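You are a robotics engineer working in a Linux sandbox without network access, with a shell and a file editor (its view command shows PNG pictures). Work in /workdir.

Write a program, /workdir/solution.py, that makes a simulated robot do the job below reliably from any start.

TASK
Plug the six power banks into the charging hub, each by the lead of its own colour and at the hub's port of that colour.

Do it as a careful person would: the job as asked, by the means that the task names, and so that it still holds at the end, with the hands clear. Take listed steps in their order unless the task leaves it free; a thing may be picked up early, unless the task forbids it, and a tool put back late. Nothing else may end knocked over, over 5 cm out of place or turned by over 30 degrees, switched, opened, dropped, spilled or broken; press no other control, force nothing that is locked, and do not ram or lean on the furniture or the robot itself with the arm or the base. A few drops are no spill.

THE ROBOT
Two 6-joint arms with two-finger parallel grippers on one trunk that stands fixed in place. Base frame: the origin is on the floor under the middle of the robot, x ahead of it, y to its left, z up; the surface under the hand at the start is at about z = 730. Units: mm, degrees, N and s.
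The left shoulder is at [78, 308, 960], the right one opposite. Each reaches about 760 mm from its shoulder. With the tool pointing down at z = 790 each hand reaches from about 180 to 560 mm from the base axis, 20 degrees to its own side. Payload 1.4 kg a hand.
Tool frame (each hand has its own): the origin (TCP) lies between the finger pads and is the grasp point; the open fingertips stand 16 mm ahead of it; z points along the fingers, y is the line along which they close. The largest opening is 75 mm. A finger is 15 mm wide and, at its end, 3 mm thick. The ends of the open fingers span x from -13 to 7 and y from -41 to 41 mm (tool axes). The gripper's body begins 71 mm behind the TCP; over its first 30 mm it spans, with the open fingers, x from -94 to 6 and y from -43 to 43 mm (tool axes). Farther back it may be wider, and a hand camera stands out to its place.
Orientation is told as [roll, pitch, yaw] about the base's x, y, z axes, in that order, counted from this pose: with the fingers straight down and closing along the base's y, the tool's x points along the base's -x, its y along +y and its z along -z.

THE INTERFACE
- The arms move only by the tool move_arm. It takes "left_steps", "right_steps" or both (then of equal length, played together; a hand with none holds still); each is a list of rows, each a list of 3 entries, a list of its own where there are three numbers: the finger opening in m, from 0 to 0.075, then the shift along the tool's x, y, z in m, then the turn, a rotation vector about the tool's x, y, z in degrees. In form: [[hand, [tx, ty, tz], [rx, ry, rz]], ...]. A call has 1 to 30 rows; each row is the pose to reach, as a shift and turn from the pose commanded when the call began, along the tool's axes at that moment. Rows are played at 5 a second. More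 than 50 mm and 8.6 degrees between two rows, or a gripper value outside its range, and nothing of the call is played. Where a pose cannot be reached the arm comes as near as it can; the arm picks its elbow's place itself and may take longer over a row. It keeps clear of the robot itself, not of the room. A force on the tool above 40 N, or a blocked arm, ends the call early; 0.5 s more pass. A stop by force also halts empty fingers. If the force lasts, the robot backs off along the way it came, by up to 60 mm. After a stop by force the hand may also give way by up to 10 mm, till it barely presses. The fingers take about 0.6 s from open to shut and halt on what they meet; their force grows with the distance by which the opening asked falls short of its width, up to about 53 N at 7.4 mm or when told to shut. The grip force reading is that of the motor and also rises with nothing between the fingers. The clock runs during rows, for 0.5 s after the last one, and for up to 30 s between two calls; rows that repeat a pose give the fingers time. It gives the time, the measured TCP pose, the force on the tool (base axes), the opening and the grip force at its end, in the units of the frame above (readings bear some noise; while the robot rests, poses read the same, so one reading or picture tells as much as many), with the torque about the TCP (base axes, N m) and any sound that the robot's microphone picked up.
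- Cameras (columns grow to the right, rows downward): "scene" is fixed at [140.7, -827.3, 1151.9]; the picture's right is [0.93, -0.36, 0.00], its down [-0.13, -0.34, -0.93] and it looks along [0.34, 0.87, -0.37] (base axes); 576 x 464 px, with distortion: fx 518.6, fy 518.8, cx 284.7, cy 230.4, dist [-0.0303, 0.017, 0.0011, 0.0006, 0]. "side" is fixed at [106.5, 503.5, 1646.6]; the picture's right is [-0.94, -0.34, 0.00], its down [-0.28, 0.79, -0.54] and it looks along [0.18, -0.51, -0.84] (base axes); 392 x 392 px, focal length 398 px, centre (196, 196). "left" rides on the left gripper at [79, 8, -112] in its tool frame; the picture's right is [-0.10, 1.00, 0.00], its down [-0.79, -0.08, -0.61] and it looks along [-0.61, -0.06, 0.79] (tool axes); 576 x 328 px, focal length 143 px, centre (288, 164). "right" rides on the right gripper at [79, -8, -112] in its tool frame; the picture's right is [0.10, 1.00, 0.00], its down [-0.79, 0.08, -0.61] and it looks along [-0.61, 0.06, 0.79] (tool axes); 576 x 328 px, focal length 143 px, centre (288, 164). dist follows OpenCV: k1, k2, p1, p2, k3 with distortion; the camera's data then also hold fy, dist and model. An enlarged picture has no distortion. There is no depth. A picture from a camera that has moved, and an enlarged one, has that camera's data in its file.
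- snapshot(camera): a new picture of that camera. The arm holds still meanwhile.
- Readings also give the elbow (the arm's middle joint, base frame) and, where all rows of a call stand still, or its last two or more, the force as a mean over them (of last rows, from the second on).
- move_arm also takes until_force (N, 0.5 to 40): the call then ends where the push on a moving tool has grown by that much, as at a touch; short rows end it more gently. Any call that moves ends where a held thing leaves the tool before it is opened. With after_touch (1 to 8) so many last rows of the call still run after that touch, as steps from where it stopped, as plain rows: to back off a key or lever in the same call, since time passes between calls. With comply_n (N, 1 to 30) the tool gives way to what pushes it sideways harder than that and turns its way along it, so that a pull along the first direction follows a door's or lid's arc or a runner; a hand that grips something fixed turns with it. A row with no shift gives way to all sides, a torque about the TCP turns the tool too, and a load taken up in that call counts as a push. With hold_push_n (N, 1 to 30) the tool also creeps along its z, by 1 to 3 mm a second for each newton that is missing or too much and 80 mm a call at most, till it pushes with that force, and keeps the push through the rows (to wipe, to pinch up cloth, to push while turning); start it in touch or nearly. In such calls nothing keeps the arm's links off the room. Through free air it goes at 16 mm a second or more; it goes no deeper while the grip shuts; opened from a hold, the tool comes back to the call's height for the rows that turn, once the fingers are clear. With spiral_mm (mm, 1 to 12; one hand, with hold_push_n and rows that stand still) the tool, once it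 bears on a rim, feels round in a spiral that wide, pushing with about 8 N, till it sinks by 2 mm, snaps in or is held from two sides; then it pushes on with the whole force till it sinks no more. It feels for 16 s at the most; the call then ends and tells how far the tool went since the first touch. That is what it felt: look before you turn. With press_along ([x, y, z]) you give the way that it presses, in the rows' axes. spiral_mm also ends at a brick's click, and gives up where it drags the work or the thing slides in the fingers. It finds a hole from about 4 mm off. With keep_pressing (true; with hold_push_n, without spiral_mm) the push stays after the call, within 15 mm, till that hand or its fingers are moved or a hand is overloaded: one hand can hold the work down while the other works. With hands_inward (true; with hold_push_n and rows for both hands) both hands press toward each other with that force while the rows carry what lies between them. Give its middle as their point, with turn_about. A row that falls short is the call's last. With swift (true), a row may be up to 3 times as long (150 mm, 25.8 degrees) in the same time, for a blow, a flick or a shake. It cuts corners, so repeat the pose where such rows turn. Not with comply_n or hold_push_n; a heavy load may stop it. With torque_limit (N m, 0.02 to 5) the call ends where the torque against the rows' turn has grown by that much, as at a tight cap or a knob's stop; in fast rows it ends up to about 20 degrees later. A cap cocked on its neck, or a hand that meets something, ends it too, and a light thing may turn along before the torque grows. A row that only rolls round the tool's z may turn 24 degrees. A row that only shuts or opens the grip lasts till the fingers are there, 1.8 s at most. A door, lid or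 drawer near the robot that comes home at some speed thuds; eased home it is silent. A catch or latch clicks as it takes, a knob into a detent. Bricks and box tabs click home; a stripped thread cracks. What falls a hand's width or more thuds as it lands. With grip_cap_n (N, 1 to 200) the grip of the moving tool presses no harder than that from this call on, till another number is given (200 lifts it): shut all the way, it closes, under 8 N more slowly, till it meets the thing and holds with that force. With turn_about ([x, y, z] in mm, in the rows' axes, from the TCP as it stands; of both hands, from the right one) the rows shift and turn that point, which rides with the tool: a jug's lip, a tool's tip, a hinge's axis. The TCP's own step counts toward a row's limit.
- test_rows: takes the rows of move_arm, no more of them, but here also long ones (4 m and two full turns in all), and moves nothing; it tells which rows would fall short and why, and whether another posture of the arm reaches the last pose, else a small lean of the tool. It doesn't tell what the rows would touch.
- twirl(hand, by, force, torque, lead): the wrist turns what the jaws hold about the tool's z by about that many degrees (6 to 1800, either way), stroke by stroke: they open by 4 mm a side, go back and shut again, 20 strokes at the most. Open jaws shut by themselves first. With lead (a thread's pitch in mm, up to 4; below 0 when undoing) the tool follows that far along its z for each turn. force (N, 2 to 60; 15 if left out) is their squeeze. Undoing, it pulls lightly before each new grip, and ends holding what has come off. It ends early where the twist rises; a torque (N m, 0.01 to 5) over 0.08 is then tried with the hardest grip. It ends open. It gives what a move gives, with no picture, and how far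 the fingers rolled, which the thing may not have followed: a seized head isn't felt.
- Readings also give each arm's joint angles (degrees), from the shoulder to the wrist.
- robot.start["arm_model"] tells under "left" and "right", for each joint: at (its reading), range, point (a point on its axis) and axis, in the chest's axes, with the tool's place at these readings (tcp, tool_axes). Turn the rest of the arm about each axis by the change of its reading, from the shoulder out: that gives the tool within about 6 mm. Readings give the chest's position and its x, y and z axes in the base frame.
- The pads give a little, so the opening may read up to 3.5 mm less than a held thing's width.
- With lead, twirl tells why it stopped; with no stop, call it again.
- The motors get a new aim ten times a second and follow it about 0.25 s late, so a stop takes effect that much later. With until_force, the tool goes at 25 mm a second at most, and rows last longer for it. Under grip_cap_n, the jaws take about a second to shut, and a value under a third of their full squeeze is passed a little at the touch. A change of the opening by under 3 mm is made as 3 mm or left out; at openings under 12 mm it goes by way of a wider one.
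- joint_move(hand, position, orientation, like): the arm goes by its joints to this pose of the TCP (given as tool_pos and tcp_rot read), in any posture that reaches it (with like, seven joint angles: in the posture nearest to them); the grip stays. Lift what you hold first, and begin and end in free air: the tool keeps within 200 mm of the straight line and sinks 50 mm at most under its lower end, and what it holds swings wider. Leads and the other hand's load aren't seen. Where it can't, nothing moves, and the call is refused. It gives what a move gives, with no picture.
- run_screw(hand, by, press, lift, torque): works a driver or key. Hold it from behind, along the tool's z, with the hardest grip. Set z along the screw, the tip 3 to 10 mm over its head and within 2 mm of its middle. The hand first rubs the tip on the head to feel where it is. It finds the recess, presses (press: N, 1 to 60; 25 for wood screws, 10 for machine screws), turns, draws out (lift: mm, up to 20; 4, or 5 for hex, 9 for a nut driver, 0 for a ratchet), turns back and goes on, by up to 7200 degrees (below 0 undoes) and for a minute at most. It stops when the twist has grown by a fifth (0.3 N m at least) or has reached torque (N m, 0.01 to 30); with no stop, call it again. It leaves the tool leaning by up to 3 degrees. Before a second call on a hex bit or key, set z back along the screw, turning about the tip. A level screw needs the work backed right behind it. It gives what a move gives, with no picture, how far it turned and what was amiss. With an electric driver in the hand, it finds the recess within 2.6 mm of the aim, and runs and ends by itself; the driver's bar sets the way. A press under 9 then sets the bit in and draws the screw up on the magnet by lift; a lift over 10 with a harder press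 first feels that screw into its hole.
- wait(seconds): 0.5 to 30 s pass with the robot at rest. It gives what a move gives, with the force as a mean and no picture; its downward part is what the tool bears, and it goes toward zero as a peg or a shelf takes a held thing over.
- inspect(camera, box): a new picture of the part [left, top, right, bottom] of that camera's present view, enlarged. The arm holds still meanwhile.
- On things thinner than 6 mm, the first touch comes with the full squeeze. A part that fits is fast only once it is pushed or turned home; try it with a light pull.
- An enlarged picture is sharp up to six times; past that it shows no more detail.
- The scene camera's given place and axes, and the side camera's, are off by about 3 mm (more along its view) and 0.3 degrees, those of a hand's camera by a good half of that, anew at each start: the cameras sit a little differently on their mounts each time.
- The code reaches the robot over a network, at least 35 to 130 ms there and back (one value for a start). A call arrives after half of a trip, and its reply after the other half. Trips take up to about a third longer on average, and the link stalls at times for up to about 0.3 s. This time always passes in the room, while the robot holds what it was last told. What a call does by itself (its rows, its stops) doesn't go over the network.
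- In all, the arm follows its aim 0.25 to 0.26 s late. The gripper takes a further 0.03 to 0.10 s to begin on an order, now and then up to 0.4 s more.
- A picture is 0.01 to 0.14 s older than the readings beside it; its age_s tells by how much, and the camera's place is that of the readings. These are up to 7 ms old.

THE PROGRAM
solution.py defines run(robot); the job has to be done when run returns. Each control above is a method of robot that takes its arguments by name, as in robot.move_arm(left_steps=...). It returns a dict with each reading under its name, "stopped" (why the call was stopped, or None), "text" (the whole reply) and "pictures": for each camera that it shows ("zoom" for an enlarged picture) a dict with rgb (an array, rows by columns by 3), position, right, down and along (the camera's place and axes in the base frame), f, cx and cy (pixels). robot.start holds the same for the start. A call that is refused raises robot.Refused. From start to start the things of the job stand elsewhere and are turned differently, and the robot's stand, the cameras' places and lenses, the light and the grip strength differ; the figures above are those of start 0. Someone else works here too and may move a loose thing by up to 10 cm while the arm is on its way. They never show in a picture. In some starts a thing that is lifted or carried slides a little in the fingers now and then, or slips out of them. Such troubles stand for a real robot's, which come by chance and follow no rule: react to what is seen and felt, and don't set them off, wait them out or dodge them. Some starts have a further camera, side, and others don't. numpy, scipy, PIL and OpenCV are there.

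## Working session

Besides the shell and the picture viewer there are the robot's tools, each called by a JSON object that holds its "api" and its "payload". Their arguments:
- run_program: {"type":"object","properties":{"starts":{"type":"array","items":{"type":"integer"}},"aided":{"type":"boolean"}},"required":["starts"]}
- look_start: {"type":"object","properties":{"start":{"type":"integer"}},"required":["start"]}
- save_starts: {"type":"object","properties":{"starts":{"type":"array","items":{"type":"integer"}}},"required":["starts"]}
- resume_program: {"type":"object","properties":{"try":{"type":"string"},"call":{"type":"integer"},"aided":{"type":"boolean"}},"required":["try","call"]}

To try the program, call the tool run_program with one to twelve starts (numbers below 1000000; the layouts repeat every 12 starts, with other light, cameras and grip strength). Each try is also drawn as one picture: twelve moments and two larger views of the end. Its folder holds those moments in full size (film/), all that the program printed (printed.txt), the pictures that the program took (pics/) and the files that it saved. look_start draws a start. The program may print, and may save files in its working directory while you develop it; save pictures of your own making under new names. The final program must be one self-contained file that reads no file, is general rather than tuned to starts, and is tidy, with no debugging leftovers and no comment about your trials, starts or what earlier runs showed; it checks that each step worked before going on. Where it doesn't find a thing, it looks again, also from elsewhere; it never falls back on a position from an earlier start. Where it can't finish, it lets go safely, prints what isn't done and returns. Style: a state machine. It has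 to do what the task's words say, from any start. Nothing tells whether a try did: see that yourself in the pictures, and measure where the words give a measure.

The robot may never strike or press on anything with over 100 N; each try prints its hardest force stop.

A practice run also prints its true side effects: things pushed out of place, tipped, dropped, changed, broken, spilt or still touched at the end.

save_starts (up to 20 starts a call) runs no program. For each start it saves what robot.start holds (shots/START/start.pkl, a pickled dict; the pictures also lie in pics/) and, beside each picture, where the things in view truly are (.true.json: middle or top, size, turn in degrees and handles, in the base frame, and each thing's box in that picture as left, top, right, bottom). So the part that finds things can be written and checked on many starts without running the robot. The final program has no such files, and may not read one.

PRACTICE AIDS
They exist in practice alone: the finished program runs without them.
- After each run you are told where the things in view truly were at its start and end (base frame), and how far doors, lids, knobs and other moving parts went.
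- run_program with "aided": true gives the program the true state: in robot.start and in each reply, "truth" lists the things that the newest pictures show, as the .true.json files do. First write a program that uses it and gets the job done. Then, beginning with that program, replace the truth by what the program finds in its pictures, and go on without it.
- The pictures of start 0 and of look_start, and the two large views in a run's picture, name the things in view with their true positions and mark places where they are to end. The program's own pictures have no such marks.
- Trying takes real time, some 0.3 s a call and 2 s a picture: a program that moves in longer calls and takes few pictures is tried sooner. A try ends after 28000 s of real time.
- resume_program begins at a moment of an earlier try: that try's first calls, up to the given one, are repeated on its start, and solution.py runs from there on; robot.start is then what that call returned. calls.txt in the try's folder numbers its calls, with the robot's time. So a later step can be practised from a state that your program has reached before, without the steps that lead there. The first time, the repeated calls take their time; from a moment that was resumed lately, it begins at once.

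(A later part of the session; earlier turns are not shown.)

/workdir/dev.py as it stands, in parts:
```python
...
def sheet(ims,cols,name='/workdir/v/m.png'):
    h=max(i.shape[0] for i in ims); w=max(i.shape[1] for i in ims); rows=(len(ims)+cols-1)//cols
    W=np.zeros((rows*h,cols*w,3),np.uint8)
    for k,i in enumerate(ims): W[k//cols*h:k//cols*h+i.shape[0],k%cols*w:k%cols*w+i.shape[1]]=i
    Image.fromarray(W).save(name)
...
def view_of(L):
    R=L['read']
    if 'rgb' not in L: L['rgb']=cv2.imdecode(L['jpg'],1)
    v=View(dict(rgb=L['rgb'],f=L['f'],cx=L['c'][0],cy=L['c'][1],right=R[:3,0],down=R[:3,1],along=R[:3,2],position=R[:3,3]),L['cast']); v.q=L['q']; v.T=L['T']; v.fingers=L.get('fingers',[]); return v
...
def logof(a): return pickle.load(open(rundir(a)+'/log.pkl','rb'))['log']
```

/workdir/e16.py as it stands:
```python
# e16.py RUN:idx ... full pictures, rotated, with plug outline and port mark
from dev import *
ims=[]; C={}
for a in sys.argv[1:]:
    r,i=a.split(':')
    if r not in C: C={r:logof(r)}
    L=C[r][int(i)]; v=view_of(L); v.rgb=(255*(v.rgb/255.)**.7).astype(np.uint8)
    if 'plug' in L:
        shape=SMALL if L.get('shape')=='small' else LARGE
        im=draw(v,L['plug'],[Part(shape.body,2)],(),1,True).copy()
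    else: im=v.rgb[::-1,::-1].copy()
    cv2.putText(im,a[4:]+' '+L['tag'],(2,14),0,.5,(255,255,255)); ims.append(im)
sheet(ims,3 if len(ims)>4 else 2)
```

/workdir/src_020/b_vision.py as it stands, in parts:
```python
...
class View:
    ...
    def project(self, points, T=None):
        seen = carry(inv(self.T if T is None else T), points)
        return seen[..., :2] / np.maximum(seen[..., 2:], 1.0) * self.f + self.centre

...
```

View /workdir/v/m.png

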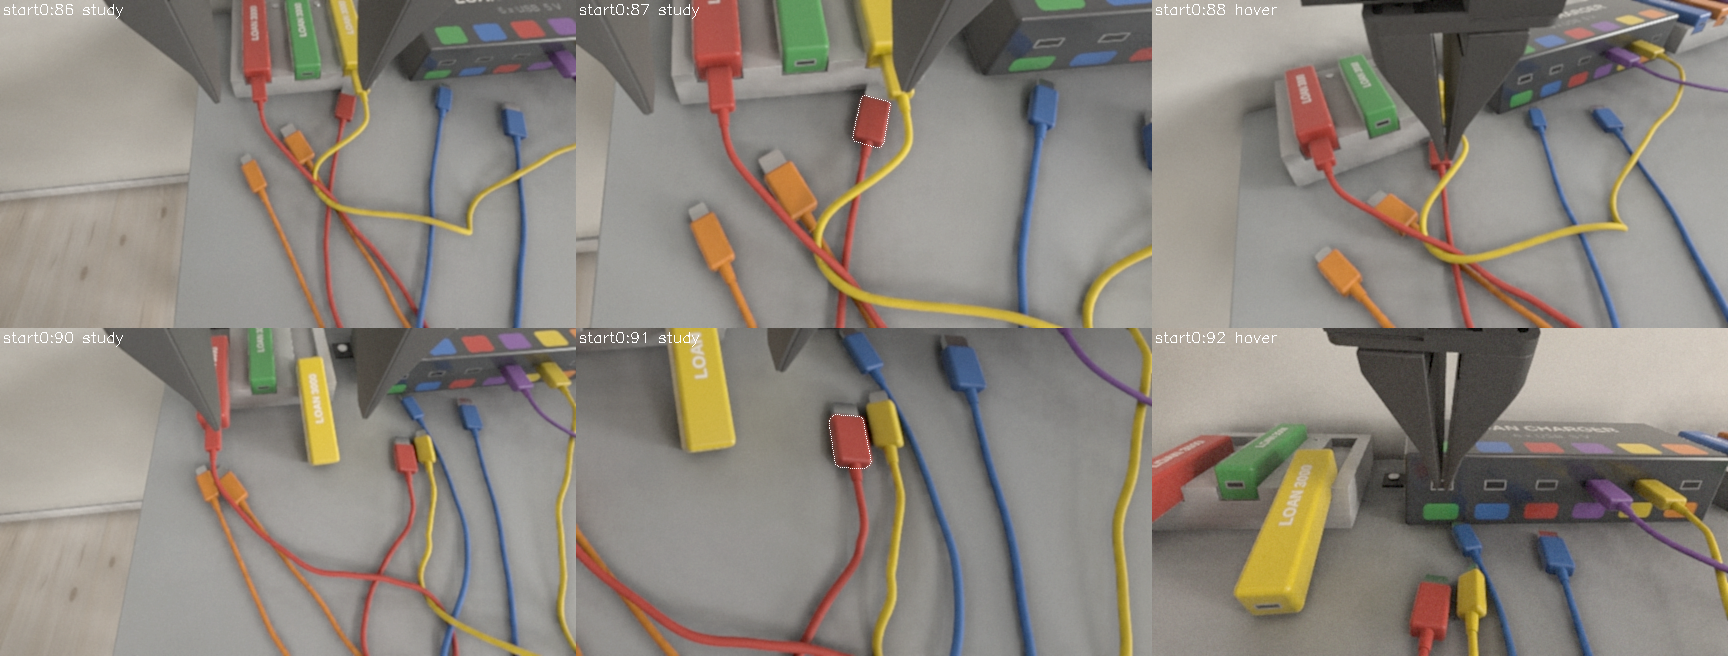

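```bash
cd /workdir && python e16.py 023_start1:73 023_start1:74 023_start1:75 023_start1:81 023_start1:82 023_start1:115; grep -n -A16 "study blue small plug @182" runs/023_start1/out.txt; sed -n 195,210p runs/023_start1/calls.txt | cut -c1-220
```

```text
83:> study blue small plug @182 215s
84-  study [-44.2 68.5 4.0] [-0.4 0.2 -32.1] 1.23 #74
85-  grasp left firm play 14 sweep 0 cost 0.1 first 0.1 snag 0 drop [-128.0 -96.0] 0
86-  lying 0.88 [-2.5 1.7 3.0] 7.0 [0.0 1.8 -32.3] corner [6.9 3.6 51.4] #76
87-  err [-0.5 -0.2 0.3]
88-  lying 0.82 [9.4 -2.2 -3.3] 3.7 [-0.9 -1.0 -30.0] corner [-8.8 -1.4 4.2] #77
89-  lying 0.86 [6.5 -0.1 -0.9] 2.8 [-0.8 -0.2 -28.0] corner [-11.0 -4.3 0.1] #78
90-  lying 0.79 [2.5 0.1 -1.2] 1.6 [-0.8 -4.0 -27.5] corner [-12.9 -5.1 1.3] #79
91-  lying 0.89 [0.6 0.3 0.1] 1.7 [-0.5 -0.9 -27.3] corner [-13.2 -5.3 0.7] #80
92-  lying 0.76 [-0.0 1.1 1.2] 2.9 [-0.4 -1.0 -27.7] corner [-12.6 -6.2 -0.5] #81
93-  gap 11.2 [-12.1 -7.2 -0.6]
94-   ! 239.0 None pop
95-> study blue small plug @207 244s
96-  study [-119.0 -103.0 4.1] [1.8 -0.8 -46.2] 1.35 #83
97-  grasp right firm play 14 sweep 0 cost -0.0 first -0.0 snag 11 
98-  lying 0.88 [-1.3 2.5 2.3] 6.4 [0.8 0.2 -46.8] corner [2.1 3.1 48.7] #85
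99-  err [2.1 -0.2 -0.5]
195 229.9 s move_arm
196 230.0 s inspect
197 231.8 s move_arm
198 231.8 s inspect
199 233.9 s move_arm
200 233.9 s inspect
201 235.3 s move_arm
202 236.9 s move_arm
203 239.0 s move_arm
204 240.2 s move_arm
205 241.7 s move_arm
206 243.1 s move_arm
207 244.2 s move_arm
208 246.1 s move_arm
209 246.2 s inspect
210 246.4 s inspect
```

View /workdir/v/m.png

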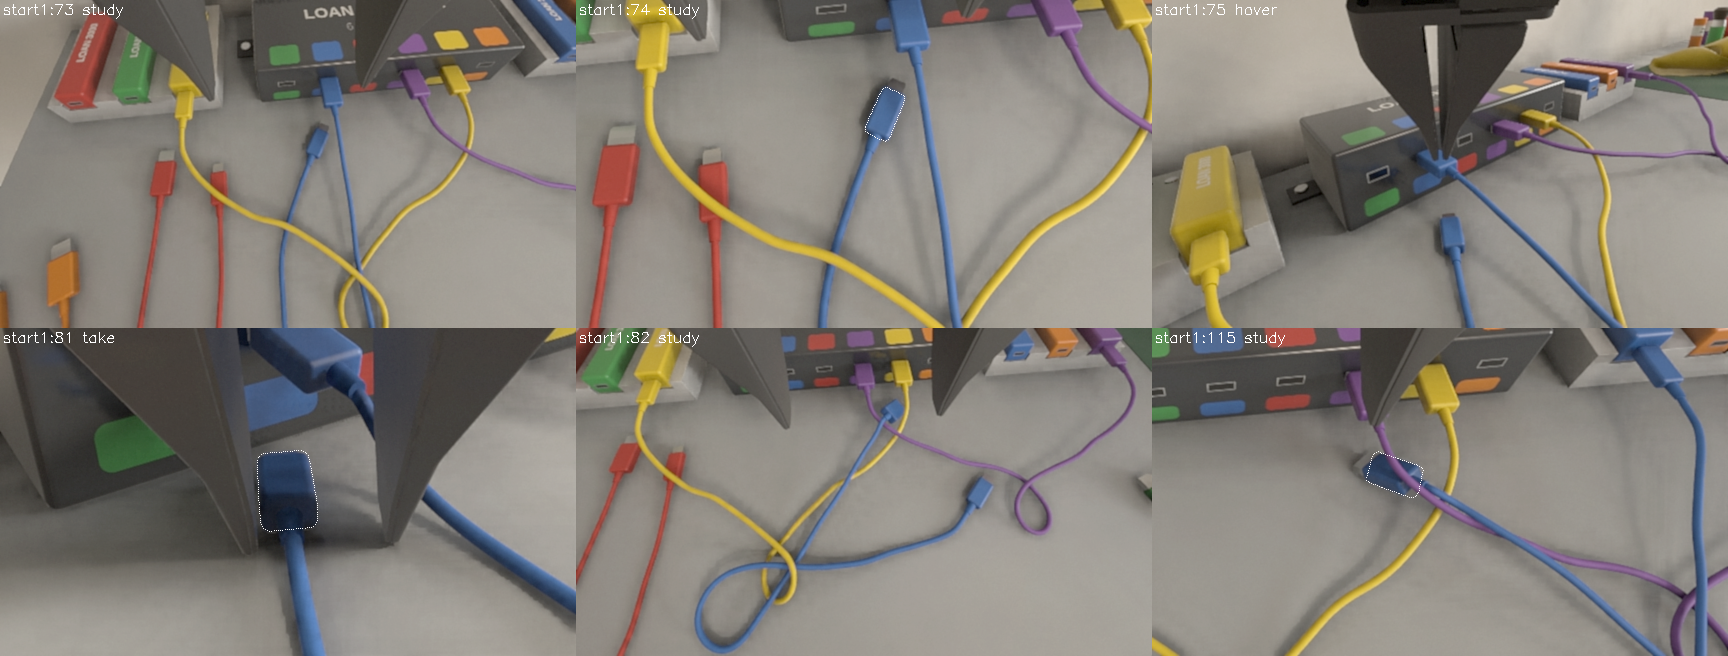

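```bash
cd /workdir && python e20.py 023_start2 | cut -c1-170 | grep -v ^review; python e20.py 023_start3 | cut -c1-170| grep -v ^review; ls runs; python - <<'E'
from PIL import Image
ims=[Image.open('/workdir/start0/pics/000_%s.png'%n).convert('RGB') for n in('scene','side')]
print([i.size for i in ims])
W=Image.new('RGB',(576*3//2+392*2,784)); W.paste(ims[0].resize((864,696)),(0,0)); W.paste(ims[1].resize((784,784)),(864,0)); W.save('/workdir/v/m.png')
E
```

```text
== 023_start2

@27 pS (-124,-115,-26) t1.32#13 R firm ly2x0.89#16 g11.2 go2 !snap F21>7.1
@55 pL (-58,-173,50) t1.18#25 R firm ly2x0.88#28 g14.8 go4 !snap F22>8.9
@96 bL (-91,29,29) t1.18#41 L firm sw10 ly4x0.81#46 g14.8 go5 !snap F22>8.9
@135 bS (-100,83,2) t1.21#57 R firm ly2x0.89#60 g11.2 go2 F21>0.4 !blk F25>-17.9 go3 !snap F21>6.7
@190 oL (-158,211,-4) t1.43#79 R firm ly2x0.91#82 g14.8 go2s !snap F22>7.4
@220 oS (-168,215,77) t1.48#90 R firm ly3x0.86#94 g11.2 go1 !snap F21>5.9
@256 rS (-50,160,44) t1.29#103 L firm ly2x0.89#106 g11.2 go8 F21>0.2 !blk F25>-20.4 go3s !snap F21>6.2
@316 rL (-48,204,-44) t1.31#128 L firm ly2x0.90#131 g14.8 go7s !snap F22>7.9
@362 yL (-28,48,22) t1.44#147 R at-87/5 co8.5 sn110 drop ly1x0.25#149 T:it is not where it was seen
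@374 yS (-18,8,33) t1.41#153 R at-86/-5 co7.5 sn91 drop ly1x0.40#155 T:it is not where it was seen
@386 gL (-98,-246,4) t1.37#159 R firm sn10 ly2x0.91#162 g14.8 go6s !snap F22>7.8
@424 gS (-136,-242,-76) t1.44#175 R firm drop ly2x0.86#178 g11.2
@446 gS (-34,174,25) t1.25#180 L firm ly2x0.83#183 g11.2 go2s !snap F21>6.9
@478 yL (-37,45,23) t1.05#192 R at-81/0 co7.2 sn91 drop ly1x0.28#194 T:it is not where it was seen
@491 yS (-19,6,32) t1.32#198 R at-80/-5 co7.3 sn85 drop ly1x0.68#200 g1.4 T:it is no longer in the fingers
@510 yL (-28,48,22) t1.39#204 R at-86/0 co8.6 sn117 drop ly1x0.25#206 T:it is not where it was seen
@520 yS (-65,-45,28) t1.11#209 R firm sw20 co3.4 drop ly6x0.78#216 g11.2
@547 yS (-50,151,24) t1.22#218 L firm ly2x0.63#221 g11.2 go4 !snap F21>7.0
@581 yL lost#231 T:it is not where it was seen
@639 yL (-25,55,2) t1.31#261 R at-80/20 co7.2 sn101 drop ly1x0.70#263 g0.0 T:the fingers shut to 0 mm on it
@658 yL (-30,53,-0) t1.23#268 R firm sw10 co3.3 sn23 !blk T:the right arm was stopped: stopp
@679 yL (-25,56,2) t1.26#275 L at-86/-150 co7.9 sn98 drop ly1x0.51#277 g1.4
@697 yL (-147,47,40) t1.17#279 R firm ly2x0.84#282 g14.8 go1 !snap F22>8.3
MAXCALLS
real 1250s cpu 61s calls 1101 sim 1203
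== 023_start3

@24 bL (-27,32,6) t1.31#12 L firm sn22 ly2x0.75#15 g14.7 go1 !snap F22>9.2
@51 bS (-34,77,-1) t1.38#22 L at-38/-5 co5.5 drop ly1x0.84#24 g2.0
@67 bS (-56,83,-5) t1.24#26 R firm ly3x0.81#30 g11.2 go1 F21>0.4 !blk F25>-15.6 go2s !snap F21>6.5
@120 rS (-74,162,-39) t1.52#47 L firm ly2x0.89#50 g11.2 go1 !snap F21>6.8
@146 rL (-27,180,-42) t1.39#57 L at-33/5 co5.3 drop ly1x0.88#59 g1.5
@162 rL (-72,133,-67) t1.54#61 L firm ly2x0.82#64 g14.7 go2 !snap F22>9.1
@194 yL (-45,-12,16) t1.38#74 L firm ly2x0.91#77 g14.7 go2 !snap F22>8.7
@222 yS (-32,-54,22) t1.20#85 R at-44/-5 co7.2 drop ly1x0.63#87 g2.0
@240 yS (-36,-12,14) t1.36#89 L at-32/0 co5.3 sn20 drop ly1x0.90#91 g3.5
@259 yS (-47,12,46) t1.09#93 L at-32/-5 co5.3 sn35 drop ly1x0.85#95 g3.3
@276 yS (-56,17,51) t1.07#97 L at-32/0 co5.3 sn32 drop ly1x0.88#99 g3.3
@293 yS (-21,22,34) t1.33#102 L at-50/-175 co6.0 sn62 drop ly1x0.63#104 g1.1 T:it is no longer in the fingers
@313 yS (-54,20,41) t1.07#108 L at-32/-5 co5.3 sn36 drop ly1x0.88#110 g3.3
@330 yS (-146,112,54) t1.48#112 L firm sn6 ly2x0.81#115 g11.2 go2 !snap F21>7.4
@362 pS (-107,-108,12) t1.17#125 R firm sn12 ly2x0.84#128 g11.2 go1 !snap F21>6.6
@391 pL (-72,-168,54) t1.35#135 R firm sn12 ly2x0.77#138 g14.7 go1 !snap F22>9.1
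@426 gL (-19,-204,0) t1.07#148 R at-50/-15 co6.7 drop ly1x0.78#150 g1.3
@445 gL lost#152 T:it is not where it was seen
@457 oL (-120,247,22) t1.50#157 L firm drop ly2x0.91#160 g14.7
@474 oL (-122,83,-11) t1.41#162 R firm sn9 ly3x0.91#166 g14.7 go3 !snap F22>9.4
@509 oS (-135,251,78) t1.41#175 L firm drop ly2x0.84#178 g11.2
@527 oS (-174,-191,-59) t1.22#180 R firm ly3x0.89#184 g11.4 go3 !snap F21>7.0
@570 gS (-28,-238,-68) t0.91#198 T:no hand can get at it
@582 gL lost#202 T:it is not where it was seen
@589 gS lost#205 T:it is not where it was seen
@612 gL lost#215 T:it is not where it was seen
@621 gL (-118,-199,-34) t1.23#219 L firm co3.5 sn25 ly1x0.17#221 T:it is not where it was seen
@641 gS (-31,-240,-57) t1.17#228 T:no hand can get at it
@648 gS (-26,-237,-58) t0.96#231 T:no hand can get at it
@671 gL lost#241 T:it is not where it was seen
@694 gS (-18,-236,-55) t1.08#251 T:no hand can get at it
@703 gL (-117,-199,-34) t1.16#255 L firm co3.4 sn26 ly1x0.21#257 T:it is not where it was seen
@723 gS (-26,-236,-55) t1.11#264 T:no hand can get at it
@730 gL lost#267 T:it is not where it was seen
@753 gS lost#278 T:it is not where it was seen
@762 gL lost#281 T:it is not where it was seen
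@769 gS (-23,-236,-56) t1.05#284 T:no hand can get at it
MAXCALLS
real 1225s cpu 71s calls 1101 sim 1282
002_start7
003_start0
004_start0
005_start0
006_start0
007_start0
008_start0
009_start0
010_start0
010_start5
011_start0
012_start0
013_start0
014_start0
014_start1
014_start10
014_start11
014_start2
014_start3
014_start4
014_start5
014_start6
014_start7
014_start8
014_start9
015_start0
016_start0
017_start0
018_start0
019_start0
020_start0
020_start1
020_start2
020_start3
021_start0
021_start1
021_start2
021_start3
022_start0
023_start0
023_start1
023_start2
023_start3
[(576, 464), (392, 392)]
```

View /workdir/v/m.png

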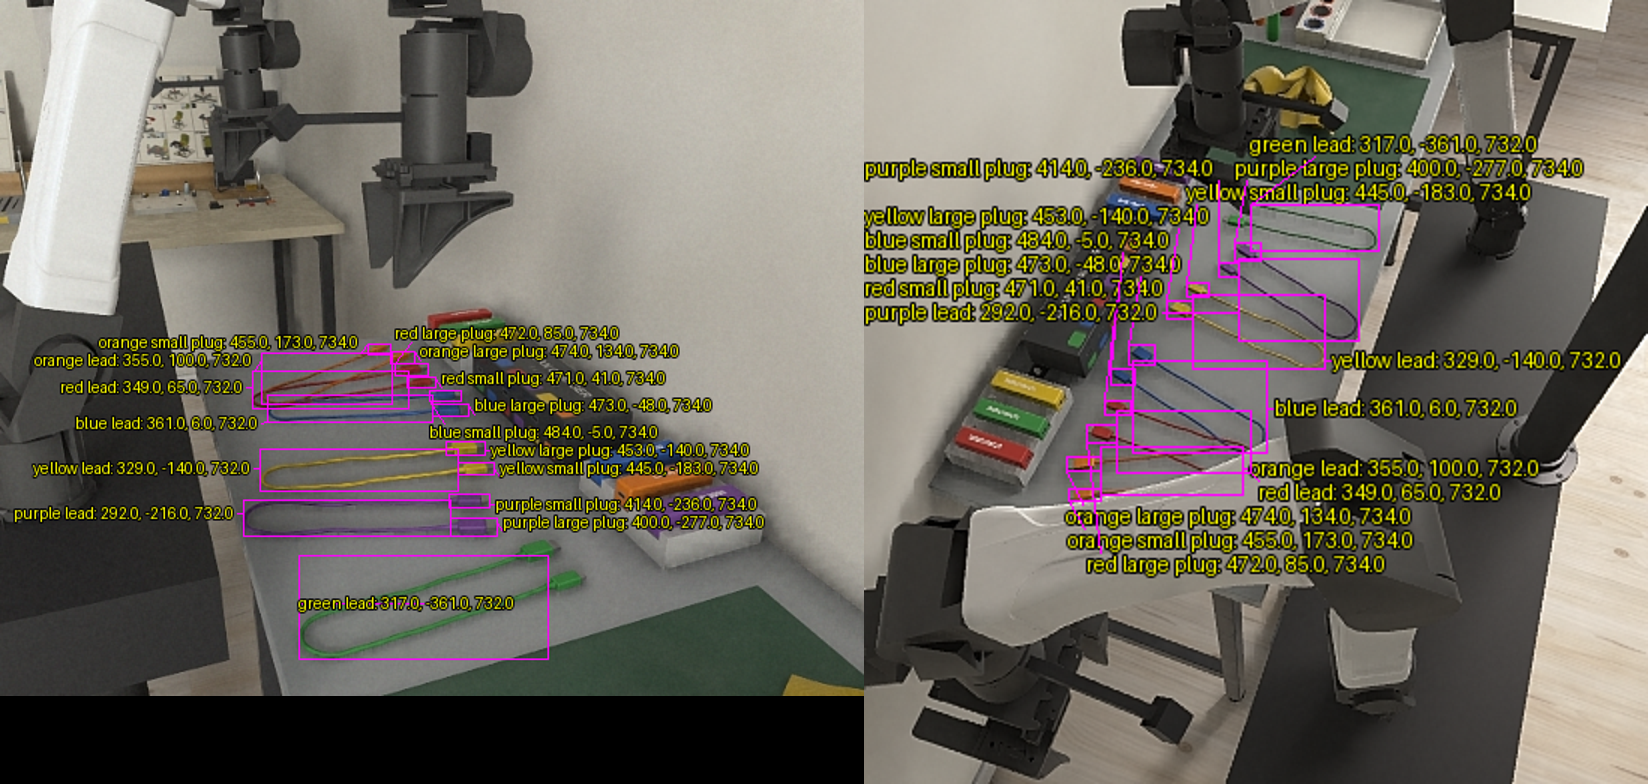

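```bash
cd /workdir && cat dev.py; ls shots 2>/dev/null | head -20; cat start0/pics/000_side.true.json 2>/dev/null | head -c 1500
```

```text
import pickle,glob,time,json,sys
dbg=print
from PIL import Image
for f in sorted(glob.glob('/workdir/src/[a-y]_*.py')): exec(compile(open(f).read(),f,'exec'))
np.set_printoptions(suppress=True,linewidth=170,precision=2)
def draw(view, T, parts, edges=(), scale=2, flip=True):
    im = cv2.resize(view.rgb, None, fx=scale, fy=scale, interpolation=cv2.INTER_CUBIC)
    P = lambda u: tuple(int(round(v)) for v in (u + 0.5) * scale - 0.5)
    for p in parts:
        got = p.outline(view, T, 0.5)
        if got:
            for u in got[1]: cv2.circle(im, P(u), 0, (255, 255, 255), -1)
    for e in edges:
        if e.view is view:
            for u, r in zip(e.pixels, e.misfit(T)): cv2.circle(im, P(u), 2 if scale>1.5 else 1, (0, 255, 255) if abs(r) < 0.8 else (255, 0, 255), -1)
    return im[::-1, ::-1] if flip else im
def sheet(ims,cols,name='/workdir/v/m.png'):
    h=max(i.shape[0] for i in ims); w=max(i.shape[1] for i in ims); rows=(len(ims)+cols-1)//cols
    W=np.zeros((rows*h,cols*w,3),np.uint8)
    for k,i in enumerate(ims): W[k//cols*h:k//cols*h+i.shape[0],k%cols*w:k%cols*w+i.shape[1]]=i
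    Image.fromarray(W).save(name)
def lastrun(n=1): return sorted(glob.glob('/workdir/runs/*'))[-n]
def view_of(L):
    R=L['read']
    if 'rgb' not in L: L['rgb']=cv2.imdecode(L['jpg'],1)
    v=View(dict(rgb=L['rgb'],f=L['f'],cx=L['c'][0],cy=L['c'][1],right=R[:3,0],down=R[:3,1],along=R[:3,2],position=R[:3,3]),L['cast']); v.q=L['q']; v.T=L['T']; v.fingers=L.get('fingers',[]); return v
class Fake:
    def __init__(s,n): s.start=pickle.load(open(f'/workdir/shots/{n%12}/start.pkl','rb'))

PAL=np.array([[255,0,0],[255,130,0],[255,255,0],[0,200,0],[0,80,255],[200,0,255],[30,30,30],[150,150,150]],np.uint8)
def rundir(a): return sorted(glob.glob('/workdir/runs/%s*'%a))[0]
def logof(a): return pickle.load(open(rundir(a)+'/log.pkl','rb'))['log']
0
1
10
11
2
3
4
5
6
7
8
9
```

```bash
cd /workdir && grep -E "^  (study|grasp)" runs/023_start3/out.txt | sed -n 15,28p | sed 's/np.float64//; s/array//' | cut -c1-150; python e16.py 023_start3:84 023_start3:88 023_start3:92 023_start3:96 023_start3:147 023_start3:151 023_start3:197 023_start2:146 023_start2:260
```

```text
  study [-31.6 -54.1 4.0] [-1.0 -0.2 22.5] 1.20 #85
  grasp right (([-43.8, 1.6]), (-5.0)) play 14 sweep 0 cost 7.2 first 0.6 snag 0 drop [-72.0 -24.0] 0
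  study [-36.3 -12.1 4.0] [-0.1 0.6 14.0] 1.36 #89
  grasp left (([-31.9, -0.0]), (0.0)) play 14 sweep 0 cost 5.3 first 0.2 snag 20 drop [-72.0 -16.0] 0
  study [-46.7 12.2 4.0] [0.1 0.3 46.2] 1.09 #93
  grasp left (([-31.9, 0.5]), (-5.0)) play 14 sweep 0 cost 5.3 first 2.2 snag 35 drop [-72.0 -24.0] 0
  study [-56.5 16.6 4.0] [0.0 -0.0 50.6] 1.07 #97
  grasp left (([-31.9, 0.0]), (0.0)) play 14 sweep 0 cost 5.3 first 4.0 snag 32 drop [-72.0 -24.0] 0
  study [-20.7 22.4 3.9] [1.5 0.5 33.9] 1.33 #102
  grasp left (([-49.7, 2.1]), (-175.0)) play 14 sweep 0 cost 6.0 first -0.0 snag 62 drop [-176.0 -24.0] 10
  study [-54.5 20.0 4.0] [-0.0 0.3 40.8] 1.07 #108
  grasp left (([-31.9, 0.5]), (-5.0)) play 14 sweep 0 cost 5.3 first 3.5 snag 36 drop [-128.0 80.0] 0
  study [-145.8 111.8 4.2] [-4.9 -0.1 54.2] 1.48 #112
  grasp left firm play 14 sweep 0 cost -0.0 first -0.0 snag 6 
```

View /workdir/v/m.png

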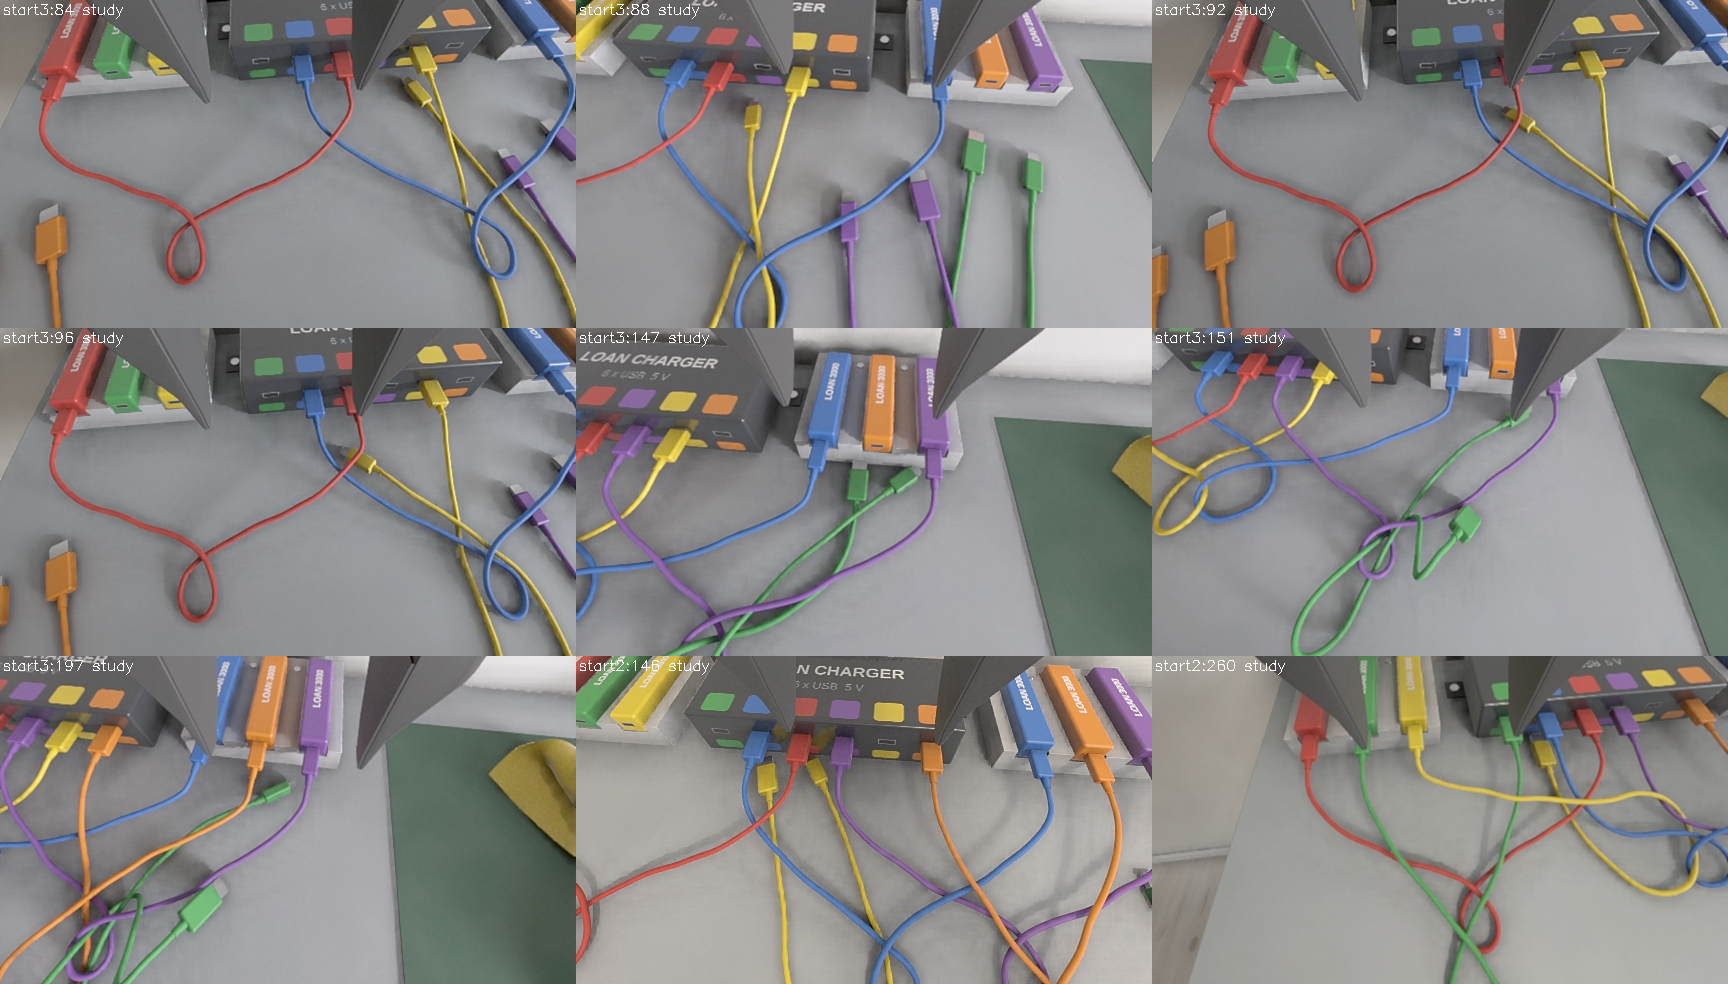

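```bash
cd /workdir && for c in 318 412 476; do grep -A7 "study yellow small plug @$c" runs/023_start0/out.txt | grep -E "lying|gap|err" | cut -c1-110; done; grep ^review runs/023_start2/out.txt | head -3 | tr -d "' " | sed 's/None/-/g'; python - <<'E'
from dev import *
L=logof('023_start2'); ims=[]
for i,l in enumerate(L):
    if l['tag']=='review' and len(ims)<4:
        v=view_of(l)
        if v.f>400 and abs(v.T[1,3]+18)<90:
            c=v.project(np.array([-15,-18,33.]));
            im=cv2.getRectSubPix(v.rgb,(200,110),tuple(map(float,c)))[::-1,::-1]; ims.append(cv2.resize(im,None,fx=2.2,fy=2.2,interpolation=cv2.INTER_CUBIC))
sheet(ims,4)
E
```

```text
  lying 0.61 [-6.2 -0.5 8.8] 12.7 [2.8 2.9 -4.8] corner [9.5 2.5 44.6] #135
  err [-1.8 -2.7 -2.5]
  err [0.7 1.3 -0.3]
  lying 0.63 [-2.0 -1.8 -0.9] 11.8 [3.3 7.7 -4.7] corner [2.2 3.1 1.0] #136
  gap 0.0 [2.3 2.6 1.0]
  lying 0.60 [-7.7 -1.9 9.4] 13.4 [-0.9 5.1 5.7] corner [12.4 2.0 45.7] #175
  err [-3.2 -2.1 -3.2]
  err [0.6 0.1 2.6]
  lying 0.60 [-0.1 -2.4 -1.1] 12.3 [-1.4 10.6 5.0] corner [0.7 2.5 -1.2] #176
  gap 0.0 [0.7 2.1 -1.3]
  lying 0.68 [-8.7 -2.9 11.0] 15.0 [-0.7 16.4 9.1] corner [13.4 4.2 42.4] #198
  err [-3.5 -0.8 -4.4]
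  err [-0.4 -0.8 1.1]
  lying 0.69 [2.0 -1.7 1.6] 16.6 [-0.9 19.6 9.4] corner [0.7 2.7 -2.2] #199
  gap 0.0 [-0.6 1.8 -4.4]
review[(gL,[1.8,1.5,1.5]),(gS,[2.2,2.0]),(bL,[1.5,1.2]),(bS,[1.8,1.5]),(rL,[1.0,1.2,1.0]),(rS,[1.5,1.0]),(pL,[-1.2,-1.0,-1.0]),(pS,[2.5,2.0]),(yL,[-,-]),(yS,[1.8,1.2]),(oL,[0.8,1.0,1.2]),(oS,[2.0,1.8])]
review[(gL,[1.8,1.2,1.8]),(gS,[2.5,1.8]),(bL,[1.2,-]),(bS,[1.5,1.8]),(rL,[1.0,1.0,0.8]),(rS,[1.8,1.0]),(pL,[-0.8,-0.5,-1.2]),(pS,[2.5,2.2]),(yL,[1.0,1.2]),(yS,[2.0,0.8]),(oL,[0.8,1.0,1.2]),(oS,[1.8,1.8])]
review[(gL,[1.5,1.2,2.0]),(gS,[2.5,1.8]),(bL,[1.2,-]),(bS,[1.8,1.5]),(rL,[0.8,-,0.8]),(rS,[1.8,1.0]),(pL,[-1.2,-1.2,-1.2]),(pS,[3.0,2.0]),(yL,[0.8,0.8]),(yS,[2.0,1.5]),(oL,[0.8,0.8,1.0]),(oS,[2.0,1.5])]
```

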